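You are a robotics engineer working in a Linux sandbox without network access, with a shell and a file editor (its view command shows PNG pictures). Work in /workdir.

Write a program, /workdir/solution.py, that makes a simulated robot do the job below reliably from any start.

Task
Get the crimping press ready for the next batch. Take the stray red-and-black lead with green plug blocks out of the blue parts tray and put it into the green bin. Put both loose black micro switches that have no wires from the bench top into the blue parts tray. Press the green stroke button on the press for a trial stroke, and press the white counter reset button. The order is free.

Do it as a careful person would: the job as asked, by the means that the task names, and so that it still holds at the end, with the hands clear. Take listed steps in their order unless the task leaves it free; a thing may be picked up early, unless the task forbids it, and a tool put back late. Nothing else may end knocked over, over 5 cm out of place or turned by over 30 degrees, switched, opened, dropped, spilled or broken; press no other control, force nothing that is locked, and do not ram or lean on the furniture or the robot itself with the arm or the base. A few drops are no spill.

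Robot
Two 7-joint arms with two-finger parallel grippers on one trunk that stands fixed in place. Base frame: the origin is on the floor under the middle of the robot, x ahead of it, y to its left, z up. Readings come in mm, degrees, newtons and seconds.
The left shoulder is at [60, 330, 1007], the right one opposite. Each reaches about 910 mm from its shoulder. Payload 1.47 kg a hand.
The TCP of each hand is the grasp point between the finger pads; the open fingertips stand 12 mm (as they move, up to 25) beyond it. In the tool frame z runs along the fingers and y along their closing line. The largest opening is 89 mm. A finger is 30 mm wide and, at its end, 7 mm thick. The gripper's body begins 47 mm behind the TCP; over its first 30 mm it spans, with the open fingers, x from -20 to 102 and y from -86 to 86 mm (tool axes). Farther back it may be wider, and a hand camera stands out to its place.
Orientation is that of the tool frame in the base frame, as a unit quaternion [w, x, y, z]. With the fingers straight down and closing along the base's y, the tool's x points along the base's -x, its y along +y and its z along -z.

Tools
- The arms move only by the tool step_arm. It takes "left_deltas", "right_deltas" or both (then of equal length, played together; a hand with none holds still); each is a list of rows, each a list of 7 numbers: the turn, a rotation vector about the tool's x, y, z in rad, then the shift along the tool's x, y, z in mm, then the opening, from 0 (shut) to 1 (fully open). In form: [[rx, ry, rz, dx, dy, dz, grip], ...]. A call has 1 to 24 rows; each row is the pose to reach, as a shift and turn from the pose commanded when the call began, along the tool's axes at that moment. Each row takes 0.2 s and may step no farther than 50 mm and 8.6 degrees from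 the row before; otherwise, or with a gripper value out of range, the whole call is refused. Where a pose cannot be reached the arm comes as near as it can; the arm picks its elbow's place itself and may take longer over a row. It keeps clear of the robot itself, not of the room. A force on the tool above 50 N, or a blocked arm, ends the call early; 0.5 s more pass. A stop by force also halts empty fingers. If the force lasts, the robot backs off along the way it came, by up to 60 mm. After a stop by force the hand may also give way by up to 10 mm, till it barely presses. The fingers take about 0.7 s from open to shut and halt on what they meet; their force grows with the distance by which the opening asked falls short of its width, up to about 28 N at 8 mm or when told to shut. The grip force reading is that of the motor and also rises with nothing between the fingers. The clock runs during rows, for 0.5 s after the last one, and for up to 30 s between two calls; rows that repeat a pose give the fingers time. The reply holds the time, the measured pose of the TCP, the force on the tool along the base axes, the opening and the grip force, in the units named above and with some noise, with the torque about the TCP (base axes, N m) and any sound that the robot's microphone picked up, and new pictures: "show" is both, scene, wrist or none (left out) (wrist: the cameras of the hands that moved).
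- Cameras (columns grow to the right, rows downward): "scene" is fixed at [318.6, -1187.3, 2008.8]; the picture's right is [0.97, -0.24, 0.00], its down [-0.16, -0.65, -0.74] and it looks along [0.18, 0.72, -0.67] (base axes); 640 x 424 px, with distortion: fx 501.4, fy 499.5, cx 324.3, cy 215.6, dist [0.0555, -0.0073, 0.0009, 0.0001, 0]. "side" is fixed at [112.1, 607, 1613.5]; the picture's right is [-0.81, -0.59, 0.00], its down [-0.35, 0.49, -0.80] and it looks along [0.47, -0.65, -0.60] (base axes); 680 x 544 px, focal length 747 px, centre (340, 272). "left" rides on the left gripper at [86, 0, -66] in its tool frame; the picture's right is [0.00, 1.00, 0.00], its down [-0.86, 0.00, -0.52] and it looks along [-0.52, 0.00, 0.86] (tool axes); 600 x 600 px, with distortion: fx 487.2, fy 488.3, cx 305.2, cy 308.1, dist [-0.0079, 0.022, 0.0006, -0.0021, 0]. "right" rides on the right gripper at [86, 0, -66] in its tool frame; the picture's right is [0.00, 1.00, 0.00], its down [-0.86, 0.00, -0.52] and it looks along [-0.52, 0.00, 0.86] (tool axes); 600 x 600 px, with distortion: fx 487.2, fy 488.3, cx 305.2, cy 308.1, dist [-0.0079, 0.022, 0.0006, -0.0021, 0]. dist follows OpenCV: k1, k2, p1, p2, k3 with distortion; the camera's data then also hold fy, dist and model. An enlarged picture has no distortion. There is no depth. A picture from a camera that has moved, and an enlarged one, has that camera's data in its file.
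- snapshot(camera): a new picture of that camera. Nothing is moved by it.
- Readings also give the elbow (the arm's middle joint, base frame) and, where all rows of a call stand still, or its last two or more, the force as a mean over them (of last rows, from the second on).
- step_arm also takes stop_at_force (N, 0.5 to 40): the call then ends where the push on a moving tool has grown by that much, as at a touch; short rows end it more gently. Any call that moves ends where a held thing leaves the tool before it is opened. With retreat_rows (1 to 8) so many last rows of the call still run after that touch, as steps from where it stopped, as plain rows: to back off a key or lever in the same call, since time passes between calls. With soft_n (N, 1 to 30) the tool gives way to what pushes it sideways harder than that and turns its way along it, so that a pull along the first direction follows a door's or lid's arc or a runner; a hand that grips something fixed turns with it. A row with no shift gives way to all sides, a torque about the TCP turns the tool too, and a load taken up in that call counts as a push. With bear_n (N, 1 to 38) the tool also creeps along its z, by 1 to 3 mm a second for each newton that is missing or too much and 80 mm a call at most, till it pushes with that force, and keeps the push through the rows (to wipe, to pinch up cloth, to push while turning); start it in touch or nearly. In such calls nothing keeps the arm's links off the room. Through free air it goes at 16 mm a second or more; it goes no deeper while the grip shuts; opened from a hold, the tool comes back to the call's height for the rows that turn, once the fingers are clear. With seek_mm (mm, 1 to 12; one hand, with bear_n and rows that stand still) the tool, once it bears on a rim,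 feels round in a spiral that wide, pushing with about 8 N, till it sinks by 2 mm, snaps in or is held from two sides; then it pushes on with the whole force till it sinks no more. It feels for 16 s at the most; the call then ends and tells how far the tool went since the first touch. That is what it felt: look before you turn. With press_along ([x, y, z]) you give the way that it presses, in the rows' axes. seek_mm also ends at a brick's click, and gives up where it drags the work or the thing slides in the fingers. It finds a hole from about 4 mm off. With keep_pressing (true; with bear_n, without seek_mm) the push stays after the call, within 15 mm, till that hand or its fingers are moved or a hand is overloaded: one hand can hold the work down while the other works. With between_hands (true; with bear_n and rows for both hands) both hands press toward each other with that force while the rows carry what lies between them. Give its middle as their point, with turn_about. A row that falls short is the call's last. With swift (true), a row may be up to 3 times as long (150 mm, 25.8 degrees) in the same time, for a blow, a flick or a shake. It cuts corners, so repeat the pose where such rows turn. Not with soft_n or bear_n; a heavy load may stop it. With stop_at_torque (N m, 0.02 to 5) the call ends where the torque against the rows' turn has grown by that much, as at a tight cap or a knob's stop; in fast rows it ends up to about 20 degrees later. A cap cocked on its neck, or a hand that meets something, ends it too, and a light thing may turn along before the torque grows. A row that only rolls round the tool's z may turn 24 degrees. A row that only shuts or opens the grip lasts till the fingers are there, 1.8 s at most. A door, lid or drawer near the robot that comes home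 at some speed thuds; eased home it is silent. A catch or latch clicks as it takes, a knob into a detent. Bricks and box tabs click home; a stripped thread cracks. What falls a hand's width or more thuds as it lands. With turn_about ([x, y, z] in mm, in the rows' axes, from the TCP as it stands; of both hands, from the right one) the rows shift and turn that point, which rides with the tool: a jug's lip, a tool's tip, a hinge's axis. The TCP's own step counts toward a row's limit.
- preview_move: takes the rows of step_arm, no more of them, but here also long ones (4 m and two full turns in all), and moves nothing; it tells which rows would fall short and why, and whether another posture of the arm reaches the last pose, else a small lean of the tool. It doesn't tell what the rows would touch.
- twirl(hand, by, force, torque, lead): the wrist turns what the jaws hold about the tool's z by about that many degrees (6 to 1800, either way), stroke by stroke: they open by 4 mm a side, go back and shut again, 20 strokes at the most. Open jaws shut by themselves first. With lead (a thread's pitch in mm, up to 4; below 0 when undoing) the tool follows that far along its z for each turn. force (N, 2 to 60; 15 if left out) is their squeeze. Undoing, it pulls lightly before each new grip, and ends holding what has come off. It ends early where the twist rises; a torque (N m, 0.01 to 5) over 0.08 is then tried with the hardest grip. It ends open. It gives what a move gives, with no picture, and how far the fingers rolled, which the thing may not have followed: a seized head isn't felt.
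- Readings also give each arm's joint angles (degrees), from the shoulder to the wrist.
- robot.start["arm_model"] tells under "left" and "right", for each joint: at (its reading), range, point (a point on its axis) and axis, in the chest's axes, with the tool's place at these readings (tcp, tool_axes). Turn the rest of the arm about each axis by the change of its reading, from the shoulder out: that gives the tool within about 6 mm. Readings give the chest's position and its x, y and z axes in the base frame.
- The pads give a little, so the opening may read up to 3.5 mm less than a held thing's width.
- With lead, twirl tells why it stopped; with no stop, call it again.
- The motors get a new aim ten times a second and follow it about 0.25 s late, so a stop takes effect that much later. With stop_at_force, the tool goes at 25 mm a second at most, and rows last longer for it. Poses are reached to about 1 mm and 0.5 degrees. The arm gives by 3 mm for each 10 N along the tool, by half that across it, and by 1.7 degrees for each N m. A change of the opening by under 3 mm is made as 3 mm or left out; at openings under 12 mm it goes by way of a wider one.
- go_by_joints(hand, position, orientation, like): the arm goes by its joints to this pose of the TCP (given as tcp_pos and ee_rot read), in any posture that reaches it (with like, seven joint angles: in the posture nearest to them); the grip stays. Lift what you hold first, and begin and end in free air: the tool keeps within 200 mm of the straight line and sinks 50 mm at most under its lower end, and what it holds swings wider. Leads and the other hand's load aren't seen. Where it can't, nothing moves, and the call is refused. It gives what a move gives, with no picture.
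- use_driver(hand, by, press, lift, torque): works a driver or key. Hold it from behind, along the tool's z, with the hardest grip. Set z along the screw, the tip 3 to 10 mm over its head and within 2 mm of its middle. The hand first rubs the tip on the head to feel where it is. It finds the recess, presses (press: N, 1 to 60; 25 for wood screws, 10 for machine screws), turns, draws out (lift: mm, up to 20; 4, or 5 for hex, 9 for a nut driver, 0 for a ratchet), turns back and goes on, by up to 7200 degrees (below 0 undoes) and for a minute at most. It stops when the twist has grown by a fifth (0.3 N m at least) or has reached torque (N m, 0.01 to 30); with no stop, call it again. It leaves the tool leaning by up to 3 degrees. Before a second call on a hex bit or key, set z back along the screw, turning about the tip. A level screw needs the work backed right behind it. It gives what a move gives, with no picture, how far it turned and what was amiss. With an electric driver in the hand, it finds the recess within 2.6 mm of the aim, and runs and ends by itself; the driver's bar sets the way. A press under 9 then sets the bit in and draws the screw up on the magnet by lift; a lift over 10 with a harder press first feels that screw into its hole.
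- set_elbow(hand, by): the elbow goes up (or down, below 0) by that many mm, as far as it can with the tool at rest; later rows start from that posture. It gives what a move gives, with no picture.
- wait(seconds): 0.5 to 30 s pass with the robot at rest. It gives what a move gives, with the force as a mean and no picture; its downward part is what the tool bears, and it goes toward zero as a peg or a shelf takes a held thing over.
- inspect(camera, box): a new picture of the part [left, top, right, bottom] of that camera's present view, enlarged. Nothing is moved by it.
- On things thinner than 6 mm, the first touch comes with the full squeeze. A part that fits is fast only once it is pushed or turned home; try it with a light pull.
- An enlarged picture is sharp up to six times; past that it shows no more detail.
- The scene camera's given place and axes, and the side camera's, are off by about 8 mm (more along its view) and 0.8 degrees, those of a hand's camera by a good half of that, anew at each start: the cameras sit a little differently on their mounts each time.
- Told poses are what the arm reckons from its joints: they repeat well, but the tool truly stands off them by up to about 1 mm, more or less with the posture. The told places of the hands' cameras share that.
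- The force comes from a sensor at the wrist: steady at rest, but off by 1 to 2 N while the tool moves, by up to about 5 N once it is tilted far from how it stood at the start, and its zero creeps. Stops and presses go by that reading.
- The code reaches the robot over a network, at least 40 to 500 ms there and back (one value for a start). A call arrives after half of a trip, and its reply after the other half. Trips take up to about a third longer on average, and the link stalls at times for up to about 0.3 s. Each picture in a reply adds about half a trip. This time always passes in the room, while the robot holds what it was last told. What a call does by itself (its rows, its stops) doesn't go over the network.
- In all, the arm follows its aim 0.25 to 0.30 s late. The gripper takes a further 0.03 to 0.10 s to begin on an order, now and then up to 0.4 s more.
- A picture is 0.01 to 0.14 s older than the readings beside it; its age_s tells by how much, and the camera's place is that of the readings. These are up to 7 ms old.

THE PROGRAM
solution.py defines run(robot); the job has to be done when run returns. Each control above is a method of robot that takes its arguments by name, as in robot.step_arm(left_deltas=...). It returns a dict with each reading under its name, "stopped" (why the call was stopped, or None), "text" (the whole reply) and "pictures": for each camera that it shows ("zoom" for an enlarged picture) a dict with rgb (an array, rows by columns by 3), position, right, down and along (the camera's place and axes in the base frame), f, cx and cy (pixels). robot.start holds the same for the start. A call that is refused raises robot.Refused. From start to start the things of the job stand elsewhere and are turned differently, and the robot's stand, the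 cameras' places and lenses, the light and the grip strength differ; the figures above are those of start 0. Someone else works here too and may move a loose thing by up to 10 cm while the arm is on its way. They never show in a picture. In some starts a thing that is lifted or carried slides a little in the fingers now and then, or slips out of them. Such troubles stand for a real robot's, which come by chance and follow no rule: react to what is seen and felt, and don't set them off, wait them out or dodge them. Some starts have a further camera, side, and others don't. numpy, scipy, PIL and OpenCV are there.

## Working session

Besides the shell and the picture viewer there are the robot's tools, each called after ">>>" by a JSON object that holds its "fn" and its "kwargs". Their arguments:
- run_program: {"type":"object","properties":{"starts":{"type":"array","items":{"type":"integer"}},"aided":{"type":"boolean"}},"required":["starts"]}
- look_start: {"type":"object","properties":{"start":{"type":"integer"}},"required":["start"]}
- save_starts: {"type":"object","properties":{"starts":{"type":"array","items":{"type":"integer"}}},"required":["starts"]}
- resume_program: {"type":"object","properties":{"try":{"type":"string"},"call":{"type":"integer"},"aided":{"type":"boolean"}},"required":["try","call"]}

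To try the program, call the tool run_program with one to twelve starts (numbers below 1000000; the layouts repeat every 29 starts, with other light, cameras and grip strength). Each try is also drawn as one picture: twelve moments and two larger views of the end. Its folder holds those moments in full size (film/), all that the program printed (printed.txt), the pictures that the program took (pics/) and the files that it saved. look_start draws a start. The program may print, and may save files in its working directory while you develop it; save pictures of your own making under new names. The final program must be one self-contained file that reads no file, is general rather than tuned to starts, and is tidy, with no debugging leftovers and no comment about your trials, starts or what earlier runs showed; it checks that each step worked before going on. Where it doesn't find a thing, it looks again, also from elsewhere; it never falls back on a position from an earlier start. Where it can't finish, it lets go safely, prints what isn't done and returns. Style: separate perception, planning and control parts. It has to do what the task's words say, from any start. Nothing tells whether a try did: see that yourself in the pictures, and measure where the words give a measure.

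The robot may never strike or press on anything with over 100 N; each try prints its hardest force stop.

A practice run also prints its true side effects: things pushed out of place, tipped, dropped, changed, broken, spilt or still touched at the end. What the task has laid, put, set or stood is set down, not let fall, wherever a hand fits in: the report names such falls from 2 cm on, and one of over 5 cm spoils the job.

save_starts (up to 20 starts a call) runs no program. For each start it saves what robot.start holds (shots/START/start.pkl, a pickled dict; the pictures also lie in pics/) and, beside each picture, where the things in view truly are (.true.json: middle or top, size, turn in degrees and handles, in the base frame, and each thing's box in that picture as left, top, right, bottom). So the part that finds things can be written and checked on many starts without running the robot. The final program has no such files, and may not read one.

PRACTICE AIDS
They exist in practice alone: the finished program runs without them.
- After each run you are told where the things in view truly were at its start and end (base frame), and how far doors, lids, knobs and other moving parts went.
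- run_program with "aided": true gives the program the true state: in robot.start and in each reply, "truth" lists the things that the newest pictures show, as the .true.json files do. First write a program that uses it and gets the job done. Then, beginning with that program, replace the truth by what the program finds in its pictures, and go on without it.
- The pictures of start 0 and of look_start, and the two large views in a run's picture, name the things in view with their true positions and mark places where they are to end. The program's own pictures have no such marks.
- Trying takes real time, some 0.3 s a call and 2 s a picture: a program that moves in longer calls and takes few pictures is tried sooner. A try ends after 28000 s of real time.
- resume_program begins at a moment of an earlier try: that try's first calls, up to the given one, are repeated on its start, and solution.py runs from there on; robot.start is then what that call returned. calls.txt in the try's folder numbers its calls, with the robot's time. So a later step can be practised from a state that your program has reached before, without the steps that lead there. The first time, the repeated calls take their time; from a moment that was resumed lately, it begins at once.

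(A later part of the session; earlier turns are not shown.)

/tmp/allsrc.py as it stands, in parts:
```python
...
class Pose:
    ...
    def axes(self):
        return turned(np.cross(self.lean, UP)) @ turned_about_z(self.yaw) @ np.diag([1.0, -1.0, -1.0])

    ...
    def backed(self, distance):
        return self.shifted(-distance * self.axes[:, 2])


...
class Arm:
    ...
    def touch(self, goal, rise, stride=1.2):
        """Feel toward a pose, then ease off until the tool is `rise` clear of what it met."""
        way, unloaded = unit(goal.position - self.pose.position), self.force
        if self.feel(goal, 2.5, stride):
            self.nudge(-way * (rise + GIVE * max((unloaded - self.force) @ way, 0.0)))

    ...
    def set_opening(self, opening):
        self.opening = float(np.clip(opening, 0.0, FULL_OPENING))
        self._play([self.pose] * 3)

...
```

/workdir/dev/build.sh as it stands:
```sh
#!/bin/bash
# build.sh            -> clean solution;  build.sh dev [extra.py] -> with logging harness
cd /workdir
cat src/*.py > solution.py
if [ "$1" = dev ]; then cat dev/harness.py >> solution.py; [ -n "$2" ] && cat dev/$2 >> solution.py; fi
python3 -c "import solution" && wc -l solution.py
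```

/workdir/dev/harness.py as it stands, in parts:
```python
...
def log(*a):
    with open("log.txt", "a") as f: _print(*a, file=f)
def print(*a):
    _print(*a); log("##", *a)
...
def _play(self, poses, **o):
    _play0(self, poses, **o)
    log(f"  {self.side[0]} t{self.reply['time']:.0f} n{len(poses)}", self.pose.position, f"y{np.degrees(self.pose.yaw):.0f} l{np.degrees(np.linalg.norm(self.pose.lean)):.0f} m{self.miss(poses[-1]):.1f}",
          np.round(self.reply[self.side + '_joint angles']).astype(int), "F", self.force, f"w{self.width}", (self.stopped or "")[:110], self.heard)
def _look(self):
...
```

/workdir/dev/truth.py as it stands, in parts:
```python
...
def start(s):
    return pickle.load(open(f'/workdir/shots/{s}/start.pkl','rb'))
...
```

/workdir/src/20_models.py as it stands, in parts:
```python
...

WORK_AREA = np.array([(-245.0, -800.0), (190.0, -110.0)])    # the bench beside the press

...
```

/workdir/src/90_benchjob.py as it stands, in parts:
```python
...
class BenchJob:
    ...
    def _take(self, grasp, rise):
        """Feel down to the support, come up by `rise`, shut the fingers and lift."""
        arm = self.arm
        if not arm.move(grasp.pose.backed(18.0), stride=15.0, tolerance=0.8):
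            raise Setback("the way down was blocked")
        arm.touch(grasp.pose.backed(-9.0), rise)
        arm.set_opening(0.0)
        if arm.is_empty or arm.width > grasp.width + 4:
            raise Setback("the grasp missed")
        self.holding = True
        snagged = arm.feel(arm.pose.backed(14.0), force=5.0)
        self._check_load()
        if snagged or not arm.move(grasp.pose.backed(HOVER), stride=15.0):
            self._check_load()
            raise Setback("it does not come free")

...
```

```bash
cd /workdir && python3 - <<'EOF'
s=open('src/90_benchjob.py').read()
s=s.replace('''        arm.touch(grasp.pose.backed(-9.0), rise)
        arm.set_opening(0.0)
''','''        arm.touch(grasp.pose.backed(-9.0), rise)
        if abs(grasp.pose.axes[2, 1]) > 0.14:        # one finger is lower: closer together, they get deeper
            arm.set_opening(grasp.width + 2.0)
            arm.touch(arm.pose.backed(-6.0), 0.0, stride=0.6)
        arm.set_opening(0.0)
''')
open('src/90_benchjob.py','w').write(s)
s=open('src/20_models.py').read()
s=s.replace("(-245.0, -800.0)","(-245.0, -740.0)")
open('src/20_models.py','w').write(s)
s=open('dev/harness.py').read()
s=s.replace('''f"w{self.width}", (self.stopped or "")[:110], self.heard)''','''f"w{self.width}", "e", np.round(self.reply[self.side + '_elbow']).astype(int), self.heard, "STOP" if self.stopped and "as much as was asked" in self.stopped else self.stopped or "")''')
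open('dev/harness.py','w').write(s)
EOF
cat > dev/summ.py <<'EOF'
import sys,glob,re
for d in sorted(glob.glob(f'/workdir/runs/{sys.argv[1]}*')):
    L=open(d+'/log.txt').read().split('\n'); print('==',d.split('/')[-1])
    ez=min(int(re.search(r' e \[ *-?\d+ +-?\d+ +(\d+)\]',l).group(1)) for l in L if re.search(r' e \[',l))
    o=[];pw=None
    for l in L:
        if l.startswith('##'): o.append(l[3:])
        elif l.startswith('> bench_level'): o.append('L'+l.split()[-1][:5])
        elif l.startswith('> counter') and 'True' not in l: o.append(l[2:])
        elif l.startswith('> is_still') and 'True' not in l: o.append('MOVED')
        elif l.startswith('> plan_switch_grasp'): o.append('SG'+l[l.index(' lean'):] if 'lean' in l else 'SG None')
        elif l.startswith('> confirmed'): o.append('c'+(l[l.index(' s0'):l.index(' w')] if 'up' in l else ' None'))
        elif l.startswith('  zoom'): o.append('z')
        elif l.startswith('  r '):
            w=float(re.search(r' w([\d.-]+)',l).group(1)); z=re.search(r'\[ *\S+ +\S+ +([\d.]+) *\]',l).group(1)
            if 'STOP' in l: o.append(f'@{float(z):.0f}')
            elif 'stopped' in l: o.append('!'+l[l.index('stopped'):][:100])
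            if pw and w<pw-1.2 and w<26.5: o.append(f'w{w}')
            pw=w
        elif l.startswith('  l ') and 'stopped' in l: o.append('!'+l[l.index('stopped'):][:100])
    print('  ',f'e{ez}',' '.join(o).replace('z z','zz').replace('z z','zz'))
EOF
dev/build.sh dev
```

```text
1616 solution.py
```

>>> {"fn": "run_program", "kwargs": {"starts": [1,2,4,7,8,11,14,16,20,21,22,27]}}

```text
start 1: the program ran to its end; ended at 263 s after 147 calls; force stops 0; side effects: none; picture: runs/007_start1/film.png
truly, at the start (base frame, mm): ferrite of the front lead middle [723.0, -20.0, 822.0], turned -70.0 degrees; parts bin middle [528.0, -431.0, 812.0], turned -10.0 degrees; spare micro switch middle [528.0, -50.0, 753.0], turned 50.0 degrees; parts tray middle [754.0, 11.0, 790.0], turned -79.0 degrees; spare micro switch middle [529.0, -223.0, 753.0], turned -105.0 degrees; stroke button middle [610.0, 248.0, 1128.0], slid to -0.0 (shut 0.0, open 4.0); counter reset button middle [610.0, 298.0, 1128.0], slid to -0.0 (shut 0.0, open 4.0); press power switch middle [606.0, 349.0, 1128.0], turned to 90.0 degrees (shut 0.0, open 90.0); terminal reel middle [569.0, 350.0, 1500.0], turned to 0.0 degrees (shut -190.0, open 360.0); press ram middle [619.0, 287.0, 944.0], slid to 0.0 (shut 0.0, open 30.0)
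truly, at the end (base frame, mm): ferrite of the front lead middle [531.0, -431.0, 761.0], turned -112.0 degrees; parts bin middle [528.0, -431.0, 812.0], turned -10.0 degrees; spare micro switch middle [694.0, -2.0, 818.0], turned 50.0 degrees; parts tray middle [754.0, 11.0, 790.0], turned -79.0 degrees; spare micro switch middle [717.0, -108.0, 818.0], turned -103.0 degrees; stroke button middle [610.0, 248.0, 1128.0], slid to -0.0 (shut 0.0, open 4.0); counter reset button middle [610.0, 298.0, 1128.0], slid to -0.0 (shut 0.0, open 4.0); press power switch middle [606.0, 349.0, 1128.0], turned to 90.0 degrees (shut 0.0, open 90.0); terminal reel middle [569.0, 350.0, 1500.0], turned to 0.0 degrees (shut -190.0, open 360.0); press ram middle [619.0, 287.0, 944.0], slid to 0.0 (shut 0.0, open 30.0)
truly, parts that move: stroke button slides from 0 (shut) to 4 (open) mm: -0 at the start, -0 to 4 on the way, -0 at the end; counter reset button slides from 0 (shut) to 4 (open) mm: -0 at the start, -0 to 4 on the way, -0 at the end; press power switch turns from 0 (shut) to 90 (open) degrees: 90 at the start, 90 to 90 on the way, 90 at the end; terminal reel turns from -190 (shut) to 360 (open) degrees: 0 at the start, 0 to 0 on the way, 0 at the end; press ram slides from 0 (shut) to 30 (open) mm: 0 at the start, 0 to 0 on the way, 0 at the end; sixteenth switch lever turns from 0 (shut) to 16 (open) degrees: -0 at the start, -0 to -0 on the way, -0 at the end; spent carrier strip turns from -25 (shut) to 40 (open) degrees: -23.7 at the start, -23.7 to -23.7 on the way, -23.7 at the end; ninth switch lever turns from 0 (shut) to 16 (open) degrees: -0 at the start, -0 to -0 on the way, -0 at the end
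The press is ready.

start 2: the program ran to its end; ended at 265 s after 143 calls; force stops 0; side effects: none; picture: runs/007_start2/film.png
truly, at the start (base frame, mm): ferrite of the front lead middle [724.0, -115.0, 822.0], turned -72.0 degrees; parts bin middle [463.0, -450.0, 812.0], turned -179.0 degrees; spare micro switch middle [487.0, -184.0, 753.0], turned 56.0 degrees; parts tray middle [755.0, -89.0, 790.0], turned -78.0 degrees; spare micro switch middle [689.0, -408.0, 753.0], turned -33.0 degrees; stroke button middle [610.0, 148.0, 1128.0], slid to -0.0 (shut 0.0, open 4.0); counter reset button middle [610.0, 198.0, 1128.0], slid to -0.0 (shut 0.0, open 4.0); press power switch middle [606.0, 249.0, 1128.0], turned to 90.0 degrees (shut 0.0, open 90.0); terminal reel middle [569.0, 250.0, 1500.0], turned to 0.0 degrees (shut -190.0, open 360.0)
truly, at the end (base frame, mm): ferrite of the front lead middle [463.0, -437.0, 761.0], turned -101.0 degrees; parts bin middle [463.0, -450.0, 813.0], turned -179.0 degrees; spare micro switch middle [701.0, -144.0, 818.0], turned 56.0 degrees; parts tray middle [755.0, -89.0, 790.0], turned -78.0 degrees; spare micro switch middle [718.0, -210.0, 818.0], turned -32.0 degrees; stroke button middle [610.0, 148.0, 1128.0], slid to -0.0 (shut 0.0, open 4.0); counter reset button middle [610.0, 198.0, 1128.0], slid to -0.0 (shut 0.0, open 4.0); press power switch middle [606.0, 249.0, 1128.0], turned to 90.0 degrees (shut 0.0, open 90.0); red wire middle [477.0, -396.0, 758.0]; black wire middle [481.0, -401.0, 759.0]; tenth switch lever middle [451.0, -181.0, 753.0], turned to -0.0 degrees (shut 0.0, open 16.0); red wire middle [471.0, -479.0, 758.0]; micro switch middle [453.0, -167.0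, 755.0], turned -98.0 degrees; black wire middle [483.0, -484.0, 758.0]; terminal reel middle [569.0, 250.0, 1500.0], turned to 0.0 degrees (shut -190.0, open 360.0)
truly, parts that move: stroke button slides from 0 (shut) to 4 (open) mm: -0 at the start, -0 to 4 on the way, -0 at the end; counter reset button slides from 0 (shut) to 4 (open) mm: -0 at the start, -0 to 4 on the way, -0 at the end; press power switch turns from 0 (shut) to 90 (open) degrees: 90 at the start, 90 to 90 on the way, 90 at the end; terminal reel turns from -190 (shut) to 360 (open) degrees: 0 at the start, 0 to 0 on the way, 0 at the end; press ram slides from 0 (shut) to 30 (open) mm: 0 at the start, 0 to 0 on the way, 0 at the end; sixteenth switch lever turns from 0 (shut) to 16 (open) degrees: -0 at the start, -0 to -0 on the way, -0 at the end; spent carrier strip turns from -25 (shut) to 40 (open) degrees: -23.7 at the start, -23.7 to -23.7 on the way, -23.7 at the end; ninth switch lever turns from 0 (shut) to 16 (open) degrees: -0 at the start, -0 to -0 on the way, -0 at the end
The press is ready.

start 4: the program ran to its end; ended at 270 s after 143 calls; force stops 0; side effects: none; picture: runs/007_start4/film.png
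truly, at the start (base frame, mm): ferrite of the front lead middle [689.0, -61.0, 822.0], turned -73.0 degrees; parts bin middle [516.0, -402.0, 812.0], turned 7.0 degrees; spare micro switch middle [405.0, -194.0, 753.0], turned 20.0 degrees; parts tray middle [704.0, -38.0, 790.0], turned -79.0 degrees; spare micro switch middle [398.0, -269.0, 753.0], turned -153.0 degrees; stroke button middle [560.0, 198.0, 1128.0], slid to -0.0 (shut 0.0, open 4.0); counter reset button middle [560.0, 248.0, 1128.0], slid to -0.0 (shut 0.0, open 4.0); terminal reel middle [519.0, 300.0, 1500.0], turned to 0.0 degrees (shut -190.0, open 360.0); press power switch middle [556.0, 299.0, 1128.0], turned to 90.0 degrees (shut 0.0, open 90.0)
truly, at the end (base frame, mm): ferrite of the front lead middle [515.0, -404.0, 761.0], turned 91.0 degrees; parts bin middle [516.0, -402.0, 813.0], turned 7.0 degrees; spare micro switch middle [650.0, -89.0, 818.0], turned 20.0 degrees; parts tray middle [704.0, -38.0, 790.0], turned -79.0 degrees; spare micro switch middle [659.0, -162.0, 818.0], turned -169.0 degrees; stroke button middle [560.0, 198.0, 1128.0], slid to -0.0 (shut 0.0, open 4.0); counter reset button middle [560.0, 248.0, 1128.0], slid to -0.0 (shut 0.0, open 4.0); press power switch middle [556.0, 299.0, 1128.0], turned to 90.0 degrees (shut 0.0, open 90.0); terminal reel middle [519.0, 300.0, 1500.0], turned to 0.0 degrees (shut -190.0, open 360.0); plug block middle [452.0, -323.0, 761.0], turned 112.0 degrees; plug block middle [469.0, -335.0, 758.0], turned 138.0 degrees; black wire middle [486.0, -362.0, 758.0]; press ram middle [569.0, 237.0, 944.0], slid to 0.0 (shut 0.0, open 30.0); black wire middle [506.0, -443.0, 759.0]; red wire middle [511.0, -447.0, 758.0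]
truly, parts that move: stroke button slides from 0 (shut) to 4 (open) mm: -0 at the start, -0 to 4 on the way, -0 at the end; counter reset button slides from 0 (shut) to 4 (open) mm: -0 at the start, -0 to 4 on the way, -0 at the end; terminal reel turns from -190 (shut) to 360 (open) degrees: 0 at the start, 0 to 0 on the way, 0 at the end; press power switch turns from 0 (shut) to 90 (open) degrees: 90 at the start, 90 to 90 on the way, 90 at the end; press ram slides from 0 (shut) to 30 (open) mm: 0 at the start, 0 to 0 on the way, 0 at the end; spent carrier strip turns from -25 (shut) to 40 (open) degrees: -23.7 at the start, -23.7 to -23.7 on the way, -23.7 at the end; ninth switch lever turns from 0 (shut) to 16 (open) degrees: -0 at the start, -0 to -0 on the way, -0 at the end; seventh switch lever turns from 0 (shut) to 16 (open) degrees: -0 at the start, -0 to -0 on the way, -0 at the end
The press is ready.

start 7: the program ran to its end; ended at 264 s after 150 calls; force stops 0; side effects: none; picture: runs/007_start7/film.png
truly, at the start (base frame, mm): ferrite of the front lead middle [717.0, -121.0, 822.0], turned -68.0 degrees; parts bin middle [515.0, -506.0, 812.0], turned 78.0 degrees; spare micro switch middle [501.0, -146.0, 755.0], turned -152.0 degrees; parts tray middle [753.0, -89.0, 790.0], turned -79.0 degrees; spare micro switch middle [430.0, -361.0, 753.0], turned -45.0 degrees; stroke button middle [610.0, 148.0, 1128.0], slid to -0.0 (shut 0.0, open 4.0); counter reset button middle [610.0, 198.0, 1128.0], slid to -0.0 (shut 0.0, open 4.0); press power switch middle [606.0, 249.0, 1128.0], turned to 90.0 degrees (shut 0.0, open 90.0); terminal reel middle [569.0, 250.0, 1500.0], turned to 0.0 degrees (shut -190.0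, open 360.0); press ram middle [619.0, 187.0, 944.0], slid to 0.0 (shut 0.0, open 30.0)
truly, at the end (base frame, mm): ferrite of the front lead middle [500.0, -502.0, 761.0], turned -24.0 degrees; parts bin middle [515.0, -506.0, 812.0], turned 78.0 degrees; spare micro switch middle [694.0, -101.0, 818.0], turned -154.0 degrees; parts tray middle [753.0, -89.0, 790.0], turned -79.0 degrees; spare micro switch middle [714.0, -207.0, 818.0], turned 99.0 degrees; stroke button middle [610.0, 148.0, 1128.0], slid to -0.0 (shut 0.0, open 4.0); counter reset button middle [610.0, 198.0, 1128.0], slid to -0.0 (shut 0.0, open 4.0); press power switch middle [606.0, 249.0, 1128.0], turned to 90.0 degrees (shut 0.0, open 90.0); black wire end of the front lead middle [447.0, -449.0, 755.0], turned 134.0 degrees; red wire end of the front lead middle [429.0, -465.0, 755.0], turned 165.0 degrees; black wire middle [469.0, -477.0, 759.0]; red wire middle [463.0, -480.0, 758.0]; micro switch middle [458.0, -165.0, 755.0], turned -88.0 degrees; terminal reel middle [569.0, 250.0, 1500.0], turned to 0.0 degrees (shut -190.0, open 360.0); micro switch middle [518.0, -206.0, 753.0], turned -60.0 degrees
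truly, parts that move: stroke button slides from 0 (shut) to 4 (open) mm: -0 at the start, -0 to 4 on the way, -0 at the end; counter reset button slides from 0 (shut) to 4 (open) mm: -0 at the start, -0 to 4 on the way, -0 at the end; press power switch turns from 0 (shut) to 90 (open) degrees: 90 at the start, 90 to 90 on the way, 90 at the end; terminal reel turns from -190 (shut) to 360 (open) degrees: 0 at the start, 0 to 0 on the way, 0 at the end; press ram slides from 0 (shut) to 30 (open) mm: 0 at the start, 0 to 0 on the way, 0 at the end; sixteenth switch lever turns from 0 (shut) to 16 (open) degrees: -0 at the start, -0 to -0 on the way, -0 at the end; spent carrier strip turns from -25 (shut) to 40 (open) degrees: -23.7 at the start, -23.7 to -23.7 on the way, -23.7 at the end; ninth switch lever turns from 0 (shut) to 16 (open) degrees: -0 at the start, -0 to -0 on the way, -0 at the end
The press is ready.

start 8: the program ran to its end; ended at 740 s after 427 calls; force stops 0; side effects: none; picture: runs/007_start8/film.png
truly, at the start (base frame, mm): ferrite of the front lead middle [669.0, -19.0, 822.0], turned -73.0 degrees; parts bin middle [452.0, -551.0, 812.0], turned -59.0 degrees; spare micro switch middle [425.0, -103.0, 753.0], turned -26.0 degrees; parts tray middle [705.0, 11.0, 790.0], turned -78.0 degrees; spare micro switch middle [431.0, 3.0, 760.0], turned -114.0 degrees; stroke button middle [560.0, 248.0, 1128.0], slid to -0.0 (shut 0.0, open 4.0); counter reset button middle [560.0, 298.0, 1128.0], slid to -0.0 (shut 0.0, open 4.0); press power switch middle [556.0, 349.0, 1128.0], turned to 90.0 degrees (shut 0.0, open 90.0); terminal reel middle [519.0, 350.0, 1500.0], turned to 0.0 degrees (shut -190.0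, open 360.0); press ram middle [569.0, 287.0, 944.0], slid to 0.0 (shut 0.0, open 30.0)
truly, at the end (base frame, mm): ferrite of the front lead middle [456.0, -552.0, 761.0], turned -161.0 degrees; parts bin middle [452.0, -551.0, 812.0], turned -59.0 degrees; spare micro switch middle [657.0, -73.0, 818.0], turned -26.0 degrees; parts tray middle [705.0, 11.0, 790.0], turned -78.0 degrees; spare micro switch middle [431.0, 3.0, 760.0], turned -114.0 degrees; stroke button middle [560.0, 248.0, 1128.0], slid to -0.0 (shut 0.0, open 4.0); counter reset button middle [560.0, 298.0, 1128.0], slid to -0.0 (shut 0.0, open 4.0); press power switch middle [556.0, 349.0, 1128.0], turned to 90.0 degrees (shut 0.0, open 90.0); terminal reel middle [519.0, 350.0, 1500.0], turned to 0.0 degrees (shut -190.0, open 360.0); press ram middle [569.0, 287.0, 944.0], slid to 0.0 (shut 0.0, open 30.0); check sheet middle [646.0, 465.0, 951.0], turned -92.0 degrees
truly, parts that move: stroke button slides from 0 (shut) to 4 (open) mm: -0 at the start, -0 to 4 on the way, -0 at the end; counter reset button slides from 0 (shut) to 4 (open) mm: -0 at the start, -0 to 4 on the way, -0 at the end; press power switch turns from 0 (shut) to 90 (open) degrees: 90 at the start, 90 to 90 on the way, 90 at the end; terminal reel turns from -190 (shut) to 360 (open) degrees: 0 at the start, 0 to 0 on the way, 0 at the end; press ram slides from 0 (shut) to 30 (open) mm: 0 at the start, 0 to 0 on the way, 0 at the end; spent carrier strip turns from -25 (shut) to 40 (open) degrees: -23.7 at the start, -23.7 to -23.7 on the way, -23.7 at the end; ninth switch lever turns from 0 (shut) to 16 (open) degrees: -0 at the start, -0 to -0 on the way, -0 at the end; seventh switch lever turns from 0 (shut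) to 16 (open) degrees: -0 at the start, -0 to -0 on the way, -0 at the end
switch: it has moved
switch: it has moved
switch: it has moved
switch: it has moved
switch: it has moved
switch: it has moved
switch: no loose switch was found
switch: it has moved
Not done: the second switch into the tray (gave up after 7 attempts)

start 11: the program ran to its end; ended at 605 s after 312 calls; force stops 0; side effects: none; picture: runs/007_start11/film.png
truly, at the start (base frame, mm): ferrite of the front lead middle [719.0, -70.0, 822.0], turned -72.0 degrees; parts bin middle [523.0, -570.0, 812.0], turned 174.0 degrees; spare micro switch middle [433.0, -286.0, 753.0], turned -99.0 degrees; parts tray middle [755.0, -39.0, 790.0], turned -78.0 degrees; spare micro switch middle [668.0, -277.0, 753.0], turned -92.0 degrees; stroke button middle [610.0, 198.0, 1128.0], slid to -0.0 (shut 0.0, open 4.0); counter reset button middle [610.0, 248.0, 1128.0], slid to -0.0 (shut 0.0, open 4.0); press power switch middle [606.0, 299.0, 1128.0], turned to 90.0 degrees (shut 0.0, open 90.0); terminal reel middle [569.0, 300.0, 1500.0], turned to 0.0 degrees (shut -190.0, open 360.0)
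truly, at the end (base frame, mm): ferrite of the front lead middle [519.0, -573.0, 761.0], turned 72.0 degrees; parts bin middle [523.0, -570.0, 812.0], turned 174.0 degrees; spare micro switch middle [718.0, -156.0, 818.0], turned -98.0 degrees; parts tray middle [755.0, -39.0, 790.0], turned -78.0 degrees; spare micro switch middle [668.0, -277.0, 753.0], turned -92.0 degrees; stroke button middle [610.0, 198.0, 1128.0], slid to -0.0 (shut 0.0, open 4.0); counter reset button middle [610.0, 248.0, 1128.0], slid to -0.0 (shut 0.0, open 4.0); press power switch middle [606.0, 299.0, 1128.0], turned to 90.0 degrees (shut 0.0, open 90.0); terminal reel middle [569.0, 300.0, 1500.0], turned to 0.0 degrees (shut -190.0, open 360.0); plug block middle [485.0, -475.0, 761.0], turned 94.0 degrees
truly, parts that move: stroke button slides from 0 (shut) to 4 (open) mm: -0 at the start, -0 to 4 on the way, -0 at the end; counter reset button slides from 0 (shut) to 4 (open) mm: -0 at the start, -0 to 4 on the way, -0 at the end; press power switch turns from 0 (shut) to 90 (open) degrees: 90 at the start, 90 to 90 on the way, 90 at the end; terminal reel turns from -190 (shut) to 360 (open) degrees: 0 at the start, 0 to 0 on the way, 0 at the end; press ram slides from 0 (shut) to 30 (open) mm: 0 at the start, 0 to 0 on the way, 0 at the end; sixteenth switch lever turns from 0 (shut) to 16 (open) degrees: -0 at the start, -0 to -0 on the way, -0 at the end; spent carrier strip turns from -25 (shut) to 40 (open) degrees: -23.7 at the start, -23.7 to -23.7 on the way, -23.7 at the end; ninth switch lever turns from 0 (shut) to 16 (open) degrees: -0 at the start, -0 to -0 on the way, -0 at the end
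switch: it has moved
switch: it has moved
switch: it has moved
switch: it has moved
switch: it has moved
switch: it has moved
switch: it has moved
Not done: the second switch into the tray (gave up after 7 attempts)

start 14: the program ran to its end; ended at 245 s after 141 calls; force stops 0; side effects: none; picture: runs/007_start14/film.png
truly, at the start (base frame, mm): ferrite of the front lead middle [724.0, -69.0, 822.0], turned -71.0 degrees; parts bin middle [527.0, -433.0, 812.0], turned -31.0 degrees; spare micro switch middle [545.0, -259.0, 753.0], turned 16.0 degrees; parts tray middle [755.0, -39.0, 790.0], turned -78.0 degrees; spare micro switch middle [424.0, -93.0, 753.0], turned 26.0 degrees; stroke button middle [610.0, 198.0, 1128.0], slid to -0.0 (shut 0.0, open 4.0); counter reset button middle [610.0, 248.0, 1128.0], slid to -0.0 (shut 0.0, open 4.0); press power switch middle [606.0, 299.0, 1128.0], turned to 90.0 degrees (shut 0.0, open 90.0); terminal reel middle [569.0, 300.0, 1500.0], turned to 0.0 degrees (shut -190.0, open 360.0); press ram middle [619.0, 237.0, 944.0], slid to 0.0 (shut 0.0, open 30.0)
truly, at the end (base frame, mm): ferrite of the front lead middle [531.0, -433.0, 761.0], turned -133.0 degrees; parts bin middle [527.0, -433.0, 813.0], turned -31.0 degrees; spare micro switch middle [722.0, -157.0, 818.0], turned 20.0 degrees; parts tray middle [755.0, -39.0, 790.0], turned -78.0 degrees; spare micro switch middle [695.0, -54.0, 818.0], turned 26.0 degrees; stroke button middle [610.0, 198.0, 1128.0], slid to -0.0 (shut 0.0, open 4.0); counter reset button middle [610.0, 248.0, 1128.0], slid to -0.0 (shut 0.0, open 4.0); press power switch middle [606.0, 299.0, 1128.0], turned to 90.0 degrees (shut 0.0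, open 90.0); terminal reel middle [569.0, 300.0, 1500.0], turned to 0.0 degrees (shut -190.0, open 360.0)
truly, parts that move: stroke button slides from 0 (shut) to 4 (open) mm: -0 at the start, -0 to 4 on the way, -0 at the end; counter reset button slides from 0 (shut) to 4 (open) mm: -0 at the start, -0 to 4 on the way, -0 at the end; press power switch turns from 0 (shut) to 90 (open) degrees: 90 at the start, 90 to 90 on the way, 90 at the end; terminal reel turns from -190 (shut) to 360 (open) degrees: 0 at the start, 0 to 0 on the way, 0 at the end; press ram slides from 0 (shut) to 30 (open) mm: 0 at the start, 0 to 0 on the way, 0 at the end; sixteenth switch lever turns from 0 (shut) to 16 (open) degrees: -0 at the start, -0 to -0 on the way, -0 at the end; spent carrier strip turns from -25 (shut) to 40 (open) degrees: -23.7 at the start, -23.7 to -23.7 on the way, -23.7 at the end; ninth switch lever turns from 0 (shut) to 16 (open) degrees: -0 at the start, -0 to -0 on the way, -0 at the end
The press is ready.

start 16: the program ran to its end; ended at 287 s after 154 calls; force stops 0; side effects: none; picture: runs/007_start16/film.png
truly, at the start (base frame, mm): ferrite of the front lead middle [720.0, 130.0, 822.0], turned -73.0 degrees; parts bin middle [525.0, -363.0, 812.0], turned -172.0 degrees; spare micro switch middle [484.0, -204.0, 753.0], turned 65.0 degrees; parts tray middle [755.0, 161.0, 790.0], turned -78.0 degrees; spare micro switch middle [429.0, -31.0, 753.0], turned -97.0 degrees; stroke button middle [610.0, 398.0, 1128.0], slid to -0.0 (shut 0.0, open 4.0); press power switch middle [606.0, 499.0, 1128.0], turned to 90.0 degrees (shut 0.0, open 90.0); terminal reel middle [569.0, 500.0, 1500.0], turned to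 0.0 degrees (shut -190.0, open 360.0)
truly, at the end (base frame, mm): ferrite of the front lead middle [523.0, -365.0, 761.0], turned 87.0 degrees; parts bin middle [525.0, -363.0, 812.0], turned -172.0 degrees; spare micro switch middle [710.0, 121.0, 818.0], turned 64.0 degrees; parts tray middle [755.0, 161.0, 790.0], turned -78.0 degrees; spare micro switch middle [718.0, 40.0, 818.0], turned -95.0 degrees; stroke button middle [610.0, 398.0, 1128.0], slid to -0.0 (shut 0.0, open 4.0); counter reset button middle [610.0, 448.0, 1128.0], slid to -0.0 (shut 0.0, open 4.0); press power switch middle [606.0, 499.0, 1128.0], turned to 90.0 degrees (shut 0.0, open 90.0); terminal reel middle [569.0, 500.0, 1500.0], turned to 0.0 degrees (shut -190.0, open 360.0); plug block middle [472.0, -276.0, 761.0], turned 103.0 degrees; press ram middle [619.0, 437.0, 944.0], slid to 0.0 (shut 0.0, open 30.0); plug block middle [486.0, -290.0, 758.0], turned 129.0 degrees; black wire middle [499.0, -320.0, 758.0]; red wire middle [512.0, -323.0, 758.0]
truly, parts that move: stroke button slides from 0 (shut) to 4 (open) mm: -0 at the start, -0 to 4 on the way, -0 at the end; press power switch turns from 0 (shut) to 90 (open) degrees: 90 at the start, 90 to 90 on the way, 90 at the end; terminal reel turns from -190 (shut) to 360 (open) degrees: 0 at the start, 0 to 0 on the way, 0 at the end; press ram slides from 0 (shut) to 30 (open) mm: 0 at the start, 0 to 0 on the way, 0 at the end; sixteenth switch lever turns from 0 (shut) to 16 (open) degrees: -0 at the start, -0 to -0 on the way, -0 at the end; ninth switch lever turns from 0 (shut) to 16 (open) degrees: -0 at the start, -0 to -0 on the way, -0 at the end; counter reset button slides from 0 (shut) to 4 (open) mm: -0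 at the start, -0 to 4 on the way, -0 at the end; spent carrier strip turns from -25 (shut) to 40 (open) degrees: -23.7 at the start, -23.7 to -23.7 on the way, -23.7 at the end
The press is ready.

start 20: the program ran to its end; ended at 685 s after 351 calls; force stops 0; side effects: none; picture: runs/007_start20/film.png
truly, at the start (base frame, mm): ferrite of the front lead middle [723.0, -68.0, 822.0], turned -71.0 degrees; parts bin middle [504.0, -624.0, 812.0], turned -91.0 degrees; spare micro switch middle [430.0, -66.0, 753.0], turned 85.0 degrees; parts tray middle [755.0, -40.0, 790.0], turned -78.0 degrees; spare micro switch middle [612.0, -318.0, 753.0], turned 8.0 degrees; stroke button middle [610.0, 198.0, 1128.0], slid to -0.0 (shut 0.0, open 4.0); counter reset button middle [610.0, 248.0, 1128.0], slid to -0.0 (shut 0.0, open 4.0); press power switch middle [606.0, 299.0, 1128.0], turned to 90.0 degrees (shut 0.0, open 90.0); terminal reel middle [569.0, 300.0, 1500.0], turned to 0.0 degrees (shut -190.0, open 360.0)
truly, at the end (base frame, mm): ferrite of the front lead middle [515.0, -628.0, 761.0], turned 168.0 degrees; parts bin middle [504.0, -624.0, 812.0], turned -90.0 degrees; spare micro switch middle [432.0, -66.0, 753.0], turned 86.0 degrees; parts tray middle [755.0, -40.0, 790.0], turned -78.0 degrees; spare micro switch middle [718.0, -163.0, 818.0], turned 8.0 degrees; stroke button middle [610.0, 198.0, 1128.0], slid to -0.0 (shut 0.0, open 4.0); counter reset button middle [610.0, 248.0, 1128.0], slid to -0.0 (shut 0.0, open 4.0); press power switch middle [606.0, 299.0, 1128.0], turned to 90.0 degrees (shut 0.0, open 90.0); terminal reel middle [569.0, 300.0, 1500.0], turned to 0.0 degrees (shut -190.0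, open 360.0)
truly, parts that move: stroke button slides from 0 (shut) to 4 (open) mm: -0 at the start, -0 to 4 on the way, -0 at the end; counter reset button slides from 0 (shut) to 4 (open) mm: -0 at the start, -0 to 4 on the way, -0 at the end; press power switch turns from 0 (shut) to 90 (open) degrees: 90 at the start, 90 to 90 on the way, 90 at the end; terminal reel turns from -190 (shut) to 360 (open) degrees: 0 at the start, 0 to 0 on the way, 0 at the end; press ram slides from 0 (shut) to 30 (open) mm: 0 at the start, 0 to 0 on the way, 0 at the end; sixteenth switch lever turns from 0 (shut) to 16 (open) degrees: -0 at the start, -0 to -0 on the way, -0 at the end; spent carrier strip turns from -25 (shut) to 40 (open) degrees: -23.7 at the start, -23.7 to -23.7 on the way, -23.7 at the end; ninth switch lever turns from 0 (shut) to 16 (open) degrees: -0 at the start, -0 to -0 on the way, -0 at the end
switch: there is no free way
switch: there is no free way
switch: there is no free way
switch: there is no free way
switch: there is no free way
switch: there is no free way
switch: there is no free way
Not done: the second switch into the tray (gave up after 7 attempts)

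start 21: the program ran to its end; ended at 439 s after 219 calls; force stops 0; side effects: none; picture: runs/007_start21/film.png
truly, at the start (base frame, mm): ferrite of the front lead middle [720.0, -20.0, 822.0], turned -71.0 degrees; parts bin middle [536.0, -588.0, 812.0], turned -126.0 degrees; spare micro switch middle [675.0, -261.0, 753.0], turned 100.0 degrees; parts tray middle [755.0, 11.0, 790.0], turned -78.0 degrees; spare micro switch middle [425.0, -76.0, 753.0], turned -15.0 degrees; stroke button middle [610.0, 248.0, 1128.0], slid to -0.0 (shut 0.0, open 4.0); counter reset button middle [610.0, 298.0, 1128.0], slid to -0.0 (shut 0.0, open 4.0); press power switch middle [606.0, 349.0, 1128.0], turned to 90.0 degrees (shut 0.0, open 90.0); terminal reel middle [569.0, 350.0, 1500.0], turned to 0.0 degrees (shut -190.0, open 360.0); press ram middle [619.0, 287.0, 944.0], slid to 0.0 (shut 0.0, open 30.0)
truly, at the end (base frame, mm): ferrite of the front lead middle [537.0, -591.0, 761.0], turned 133.0 degrees; parts bin middle [536.0, -588.0, 812.0], turned -126.0 degrees; spare micro switch middle [754.0, -102.0, 818.0], turned -164.0 degrees; parts tray middle [755.0, 11.0, 790.0], turned -78.0 degrees; spare micro switch middle [714.0, -75.0, 818.0], turned -16.0 degrees; stroke button middle [610.0, 248.0, 1128.0], slid to -0.0 (shut 0.0, open 4.0); counter reset button middle [610.0, 298.0, 1128.0], slid to -0.0 (shut 0.0, open 4.0); press power switch middle [606.0, 349.0, 1128.0], turned to 90.0 degrees (shut 0.0, open 90.0); terminal reel middle [569.0, 350.0, 1500.0], turned to 0.0 degrees (shut -190.0, open 360.0); press ram middle [619.0, 287.0, 944.0], slid to 0.0 (shut 0.0, open 30.0)
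truly, parts that move: stroke button slides from 0 (shut) to 4 (open) mm: -0 at the start, -0 to 4 on the way, -0 at the end; counter reset button slides from 0 (shut) to 4 (open) mm: -0 at the start, -0 to 4 on the way, -0 at the end; press power switch turns from 0 (shut) to 90 (open) degrees: 90 at the start, 90 to 90 on the way, 90 at the end; terminal reel turns from -190 (shut) to 360 (open) degrees: 0 at the start, 0 to 0 on the way, 0 at the end; press ram slides from 0 (shut) to 30 (open) mm: 0 at the start, 0 to 0 on the way, 0 at the end; sixteenth switch lever turns from 0 (shut) to 16 (open) degrees: -0 at the start, -0 to -0 on the way, -0 at the end; spent carrier strip turns from -25 (shut) to 40 (open) degrees: -23.7 at the start, -23.7 to -23.7 on the way, -23.7 at the end; ninth switch lever turns from 0 (shut) to 16 (open) degrees: -0 at the start, -0 to -0 on the way, -0 at the end
switch: it slipped out of the fingers
The press is ready.

start 22: the program ran to its end; ended at 307 s after 148 calls; force stops 0; side effects: none; picture: runs/007_start22/film.png
truly, at the start (base frame, mm): ferrite of the front lead middle [725.0, -25.0, 822.0], turned -71.0 degrees; parts bin middle [545.0, -435.0, 812.0], turned -112.0 degrees; spare micro switch middle [492.0, -53.0, 753.0], turned -27.0 degrees; parts tray middle [755.0, 11.0, 790.0], turned -78.0 degrees; spare micro switch middle [428.0, -205.0, 753.0], turned 66.0 degrees; stroke button middle [610.0, 248.0, 1128.0], slid to -0.0 (shut 0.0, open 4.0); counter reset button middle [610.0, 298.0, 1128.0], slid to -0.0 (shut 0.0, open 4.0); press power switch middle [606.0, 349.0, 1128.0], turned to 90.0 degrees (shut 0.0, open 90.0); terminal reel middle [569.0, 350.0, 1500.0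], turned to 0.0 degrees (shut -190.0, open 360.0); press ram middle [619.0, 287.0, 944.0], slid to 0.0 (shut 0.0, open 30.0)
truly, at the end (base frame, mm): ferrite of the front lead middle [546.0, -438.0, 761.0], turned 147.0 degrees; parts bin middle [545.0, -435.0, 812.0], turned -112.0 degrees; spare micro switch middle [695.0, -1.0, 818.0], turned -25.0 degrees; parts tray middle [755.0, 11.0, 790.0], turned -78.0 degrees; spare micro switch middle [718.0, -111.0, 818.0], turned 66.0 degrees; stroke button middle [610.0, 248.0, 1128.0], slid to -0.0 (shut 0.0, open 4.0); counter reset button middle [610.0, 298.0, 1128.0], slid to -0.0 (shut 0.0, open 4.0); press power switch middle [606.0, 349.0, 1128.0], turned to 90.0 degrees (shut 0.0, open 90.0); terminal reel middle [569.0, 350.0, 1500.0], turned to 0.0 degrees (shut -190.0, open 360.0); plug block middle [444.0, -445.0, 761.0], turned 169.0 degrees; plug block middle [463.0, -438.0, 758.0], turned -166.0 degrees; black wire middle [495.0, -439.0, 758.0]; press ram middle [619.0, 287.0, 944.0], slid to 0.0 (shut 0.0, open 30.0)
truly, parts that move: stroke button slides from 0 (shut) to 4 (open) mm: -0 at the start, -0 to 4 on the way, -0 at the end; counter reset button slides from 0 (shut) to 4 (open) mm: -0 at the start, -0 to 4 on the way, -0 at the end; press power switch turns from 0 (shut) to 90 (open) degrees: 90 at the start, 90 to 90 on the way, 90 at the end; terminal reel turns from -190 (shut) to 360 (open) degrees: 0 at the start, 0 to 0 on the way, 0 at the end; press ram slides from 0 (shut) to 30 (open) mm: 0 at the start, 0 to 0 on the way, 0 at the end; sixteenth switch lever turns from 0 (shut) to 16 (open) degrees: -0 at the start, -0 to -0 on the way, -0 at the end; spent carrier strip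 turns from -25 (shut) to 40 (open) degrees: -23.7 at the start, -23.7 to -23.7 on the way, -23.7 at the end; ninth switch lever turns from 0 (shut) to 16 (open) degrees: -0 at the start, -0 to -0 on the way, -0 at the end
The press is ready.

start 27: the program ran to its end; ended at 697 s after 314 calls; force stops 1, the hardest at 50 N; side effects: none; picture: runs/007_start27/film.png
truly, at the start (base frame, mm): ferrite of the front lead middle [732.0, -60.0, 822.0], turned -78.0 degrees; parts bin middle [539.0, -555.0, 812.0], turned 179.0 degrees; spare micro switch middle [442.0, -85.0, 753.0], turned 54.0 degrees; parts tray middle [755.0, -39.0, 790.0], turned -78.0 degrees; spare micro switch middle [452.0, -331.0, 753.0], turned -83.0 degrees; stroke button middle [610.0, 198.0, 1128.0], slid to -0.0 (shut 0.0, open 4.0); counter reset button middle [610.0, 248.0, 1128.0], slid to -0.0 (shut 0.0, open 4.0); press power switch middle [606.0, 299.0, 1128.0], turned to 90.0 degrees (shut 0.0, open 90.0); terminal reel middle [569.0, 300.0, 1500.0], turned to 0.0 degrees (shut -190.0, open 360.0); press ram middle [619.0, 237.0, 944.0], slid to 0.0 (shut 0.0, open 30.0)
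truly, at the end (base frame, mm): ferrite of the front lead middle [537.0, -557.0, 761.0], turned 77.0 degrees; parts bin middle [539.0, -555.0, 812.0], turned 179.0 degrees; spare micro switch middle [704.0, -49.0, 818.0], turned -7.0 degrees; parts tray middle [755.0, -39.0, 790.0], turned -78.0 degrees; spare micro switch middle [721.0, -158.0, 818.0], turned 103.0 degrees; stroke button middle [610.0, 198.0, 1128.0], slid to -0.0 (shut 0.0, open 4.0); counter reset button middle [610.0, 248.0, 1128.0], slid to -0.0 (shut 0.0, open 4.0); press power switch middle [606.0, 299.0, 1128.0], turned to 90.0 degrees (shut 0.0, open 90.0); terminal reel middle [569.0, 300.0, 1500.0], turned to 0.0 degrees (shut -190.0, open 360.0); plug block middle [496.0, -462.0, 761.0], turned 98.0 degrees
truly, parts that move: stroke button slides from 0 (shut) to 4 (open) mm: -0 at the start, -0 to 4 on the way, -0 at the end; counter reset button slides from 0 (shut) to 4 (open) mm: -0 at the start, -0 to 4 on the way, -0 at the end; press power switch turns from 0 (shut) to 90 (open) degrees: 90 at the start, 90 to 90 on the way, 90 at the end; terminal reel turns from -190 (shut) to 360 (open) degrees: 0 at the start, 0 to 0 on the way, 0 at the end; press ram slides from 0 (shut) to 30 (open) mm: 0 at the start, 0 to 0 on the way, 0 at the end; sixteenth switch lever turns from 0 (shut) to 16 (open) degrees: -0 at the start, -0 to -0 on the way, -0 at the end; spent carrier strip turns from -25 (shut) to 40 (open) degrees: -23.7 at the start, -23.7 to -23.7 on the way, -23.7 at the end; ninth switch lever turns from 0 (shut) to 16 (open) degrees: -0 at the start, -0 to -0 on the way, -0 at the end
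switch: there is no free way
switch: there is no free way
switch: there is no free way
switch: it slipped out of the fingers
The press is ready.
```

```bash
cd /workdir
python3 dev/summ.py 007 | cut -c1-520
```

```text
== 007_start1
   e1003 L755.5 @841 w16.8 @782 zz SG lean[0. 0.] o32.3 w20.3 c s0.59 @774 w20.7 @840 zz SG lean[0. 0.] o32.3 w20.3 c s0.63 @776 w20.4 @842 The press is ready.
== 007_start11
   e1059 L746.8 @840 w16.3 @782 z SG lean[0. 0.] o32.3 w20.3 c s0.61 @775 w20.7 @842 z SG lean[0. 0.] o32.3 w20.3 c None switch: it has moved zzz SG lean[0. 0.] o32.3 w20.3 c None switch: it has moved zzz SG lean[0. 0.] o32.3 w20.3 c None switch: it has moved z SG lean[0. 0.] o32.3 w20.3 c None switch: it has moved zzz SG lean[0. 0.] o32.3 w20.3 c None switch: it has moved zzz SG lean[0. 0.] o32.3 w20.3 c None switch: it has moved zz SG lean[0. 0.] o32.3 w20.3 c None switch: it has moved Not done: the second switch
== 007_start14
   e1051 counter_is_zero 0.0s False L755.3 @842 w16.3 @782 zzz SG lean[ -7.8 -14. ] o39.9 w27.9 c s0.66 @778 w23.3 @848 z SG lean[0. 0.] o27.3 w20.3 c s0.61 @775 w20.4 @842 The press is ready.
== 007_start16
   e894 L750.5 @845 w17.9 @843 w13.5 @787 z SG lean[0. 0.] o32.3 w20.3 c s0.64 @775 w20.3 @844 zz SG lean[-10.5 -21.6] o32.3 w20.3 c s0.59 @778 w20.3 @850 The press is ready.
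== 007_start2
   e1101 L749.5 @840 w16.0 @780 z SG lean[0. 0.] o32.3 w20.3 c s0.65 @775 w20.4 @842 zzz SG lean[0. 0.] o27.3 w20.3 c s0.61 @777 w20.4 @843 The press is ready.
== 007_start20
   e1056 L753.2 @841 w16.5 @782 z SG lean[0. 0.] o32.3 w20.3 c s0.59 @775 w20.5 @840 z SG lean[0. 0.] o32.3 w20.3 c s0.59 @775 w20.5 switch: there is no free way @775 zzz SG lean[0. 0.] o32.3 w20.3 c s0.59 @775 w20.5 switch: there is no free way @775 zzz SG lean[0. 0.] o32.3 w20.3 c s0.57 @775 w20.5 switch: there is no free way @775 z SG lean[0. 0.] o32.3 w20.3 c s0.60 @775 w20.5 switch: there is no free way @776 zzz SG lean[0. 0.] o32.3 w20.3 c s0.59 @775 w20.5 switch: there is no free way @775 zzz SG lean[0. 0.] 
== 007_start21
   e1005 L751.8 @842 w16.3 @781 z SG lean[0. 0.] o32.3 w20.3 c s0.63 @775 w20.4 !stopped in row 4 (right hand): the held thing left the tool; the commanded pose is now the measured  w0.0 switch: it slipped out of the fingers zzzzzzzz SG lean[0. 0.] o32.3 w20.3 c s0.57 @775 w20.4 @841 zzzzzzzzzzzzz SG lean[-1.4  4.8] o32.3 w20.3 c s0.49 @777 w20.4 @842 The press is ready.
== 007_start22
   e997 L753.0 @842 w16.5 @782 z SG lean[0. 0.] o32.3 w20.3 c s0.63 @775 w20.5 @841 zzzzz SG lean[0. 0.] o32.3 w20.3 c s0.59 @777 w20.5 @844 The press is ready.
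== 007_start27
   e1036 L747.3 @841 w16.8 @781 zz SG lean[-0.  0.] o32.3 w20.3 c s0.61 @775 w20.4 MOVED @842 zz SG lean[0. 0.] o27.3 w20.3 c s0.60 @776 w20.4 switch: there is no free way @778 zzzzzz SG lean[0. 0.] o32.3 w20.3 c s0.60 @776 w20.4 switch: there is no free way @778 zzz SG lean[0. 0.] o27.3 w20.3 c s0.61 @777 !stopped in row 1 (right hand): the force on the tool passed its limit at 50 N (the readings are from w20.4 switch: there is no free way @778 zz SG lean[0. 0.] o32.3 w20.3 c s0.61 @776 w20.4 !stopped in row 4 (ri
== 007_start4
   e1053 L757.7 w16.4 @781 zz SG lean[15.6  3.6] o30.2 w23.2 c s0.73 @778 w20.8 @847 z SG lean[0. 0.] o32.3 w20.3 c s0.60 @775 w20.4 @841 The press is ready.
== 007_start7
   e1101 L758.8 @840 w16.0 @781 z SG lean[0. 0.] o32.3 w20.3 c s0.52 @777 w20.7 @843 zzz SG lean[ 11.5 -11.1] o32.3 w20.3 c s0.54 w20.4 MOVED @847 The press is ready.
== 007_start8
   e988 L753.4 @840 w16.3 @781 zz SG lean[0. 0.] o32.3 w20.3 c None switch: it has moved zz SG lean[0. 0.] o32.3 w20.3 c s0.60 @775 w20.3 @841 zzzzzzzzzzzz SG lean[0. 0.] o18.5 w6.5 w18.8 c None switch: it has moved zzzzzzzzzzzzz SG lean[0. 0.] o18.5 w6.5 w18.8 c None switch: it has moved zzzzzzz SG lean[0. 0.] o37.3 w25.3 c None switch: it has moved zz SG lean[0. 0.] o32.3 w20.3 c None switch: it has moved zzzzzzzzzz SG lean[0. 0.] o18.5 w6.5 w18.8 c None switch: it has moved zzzzzzzzzzzzzzzzzzzzzzz switch: no loo
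```

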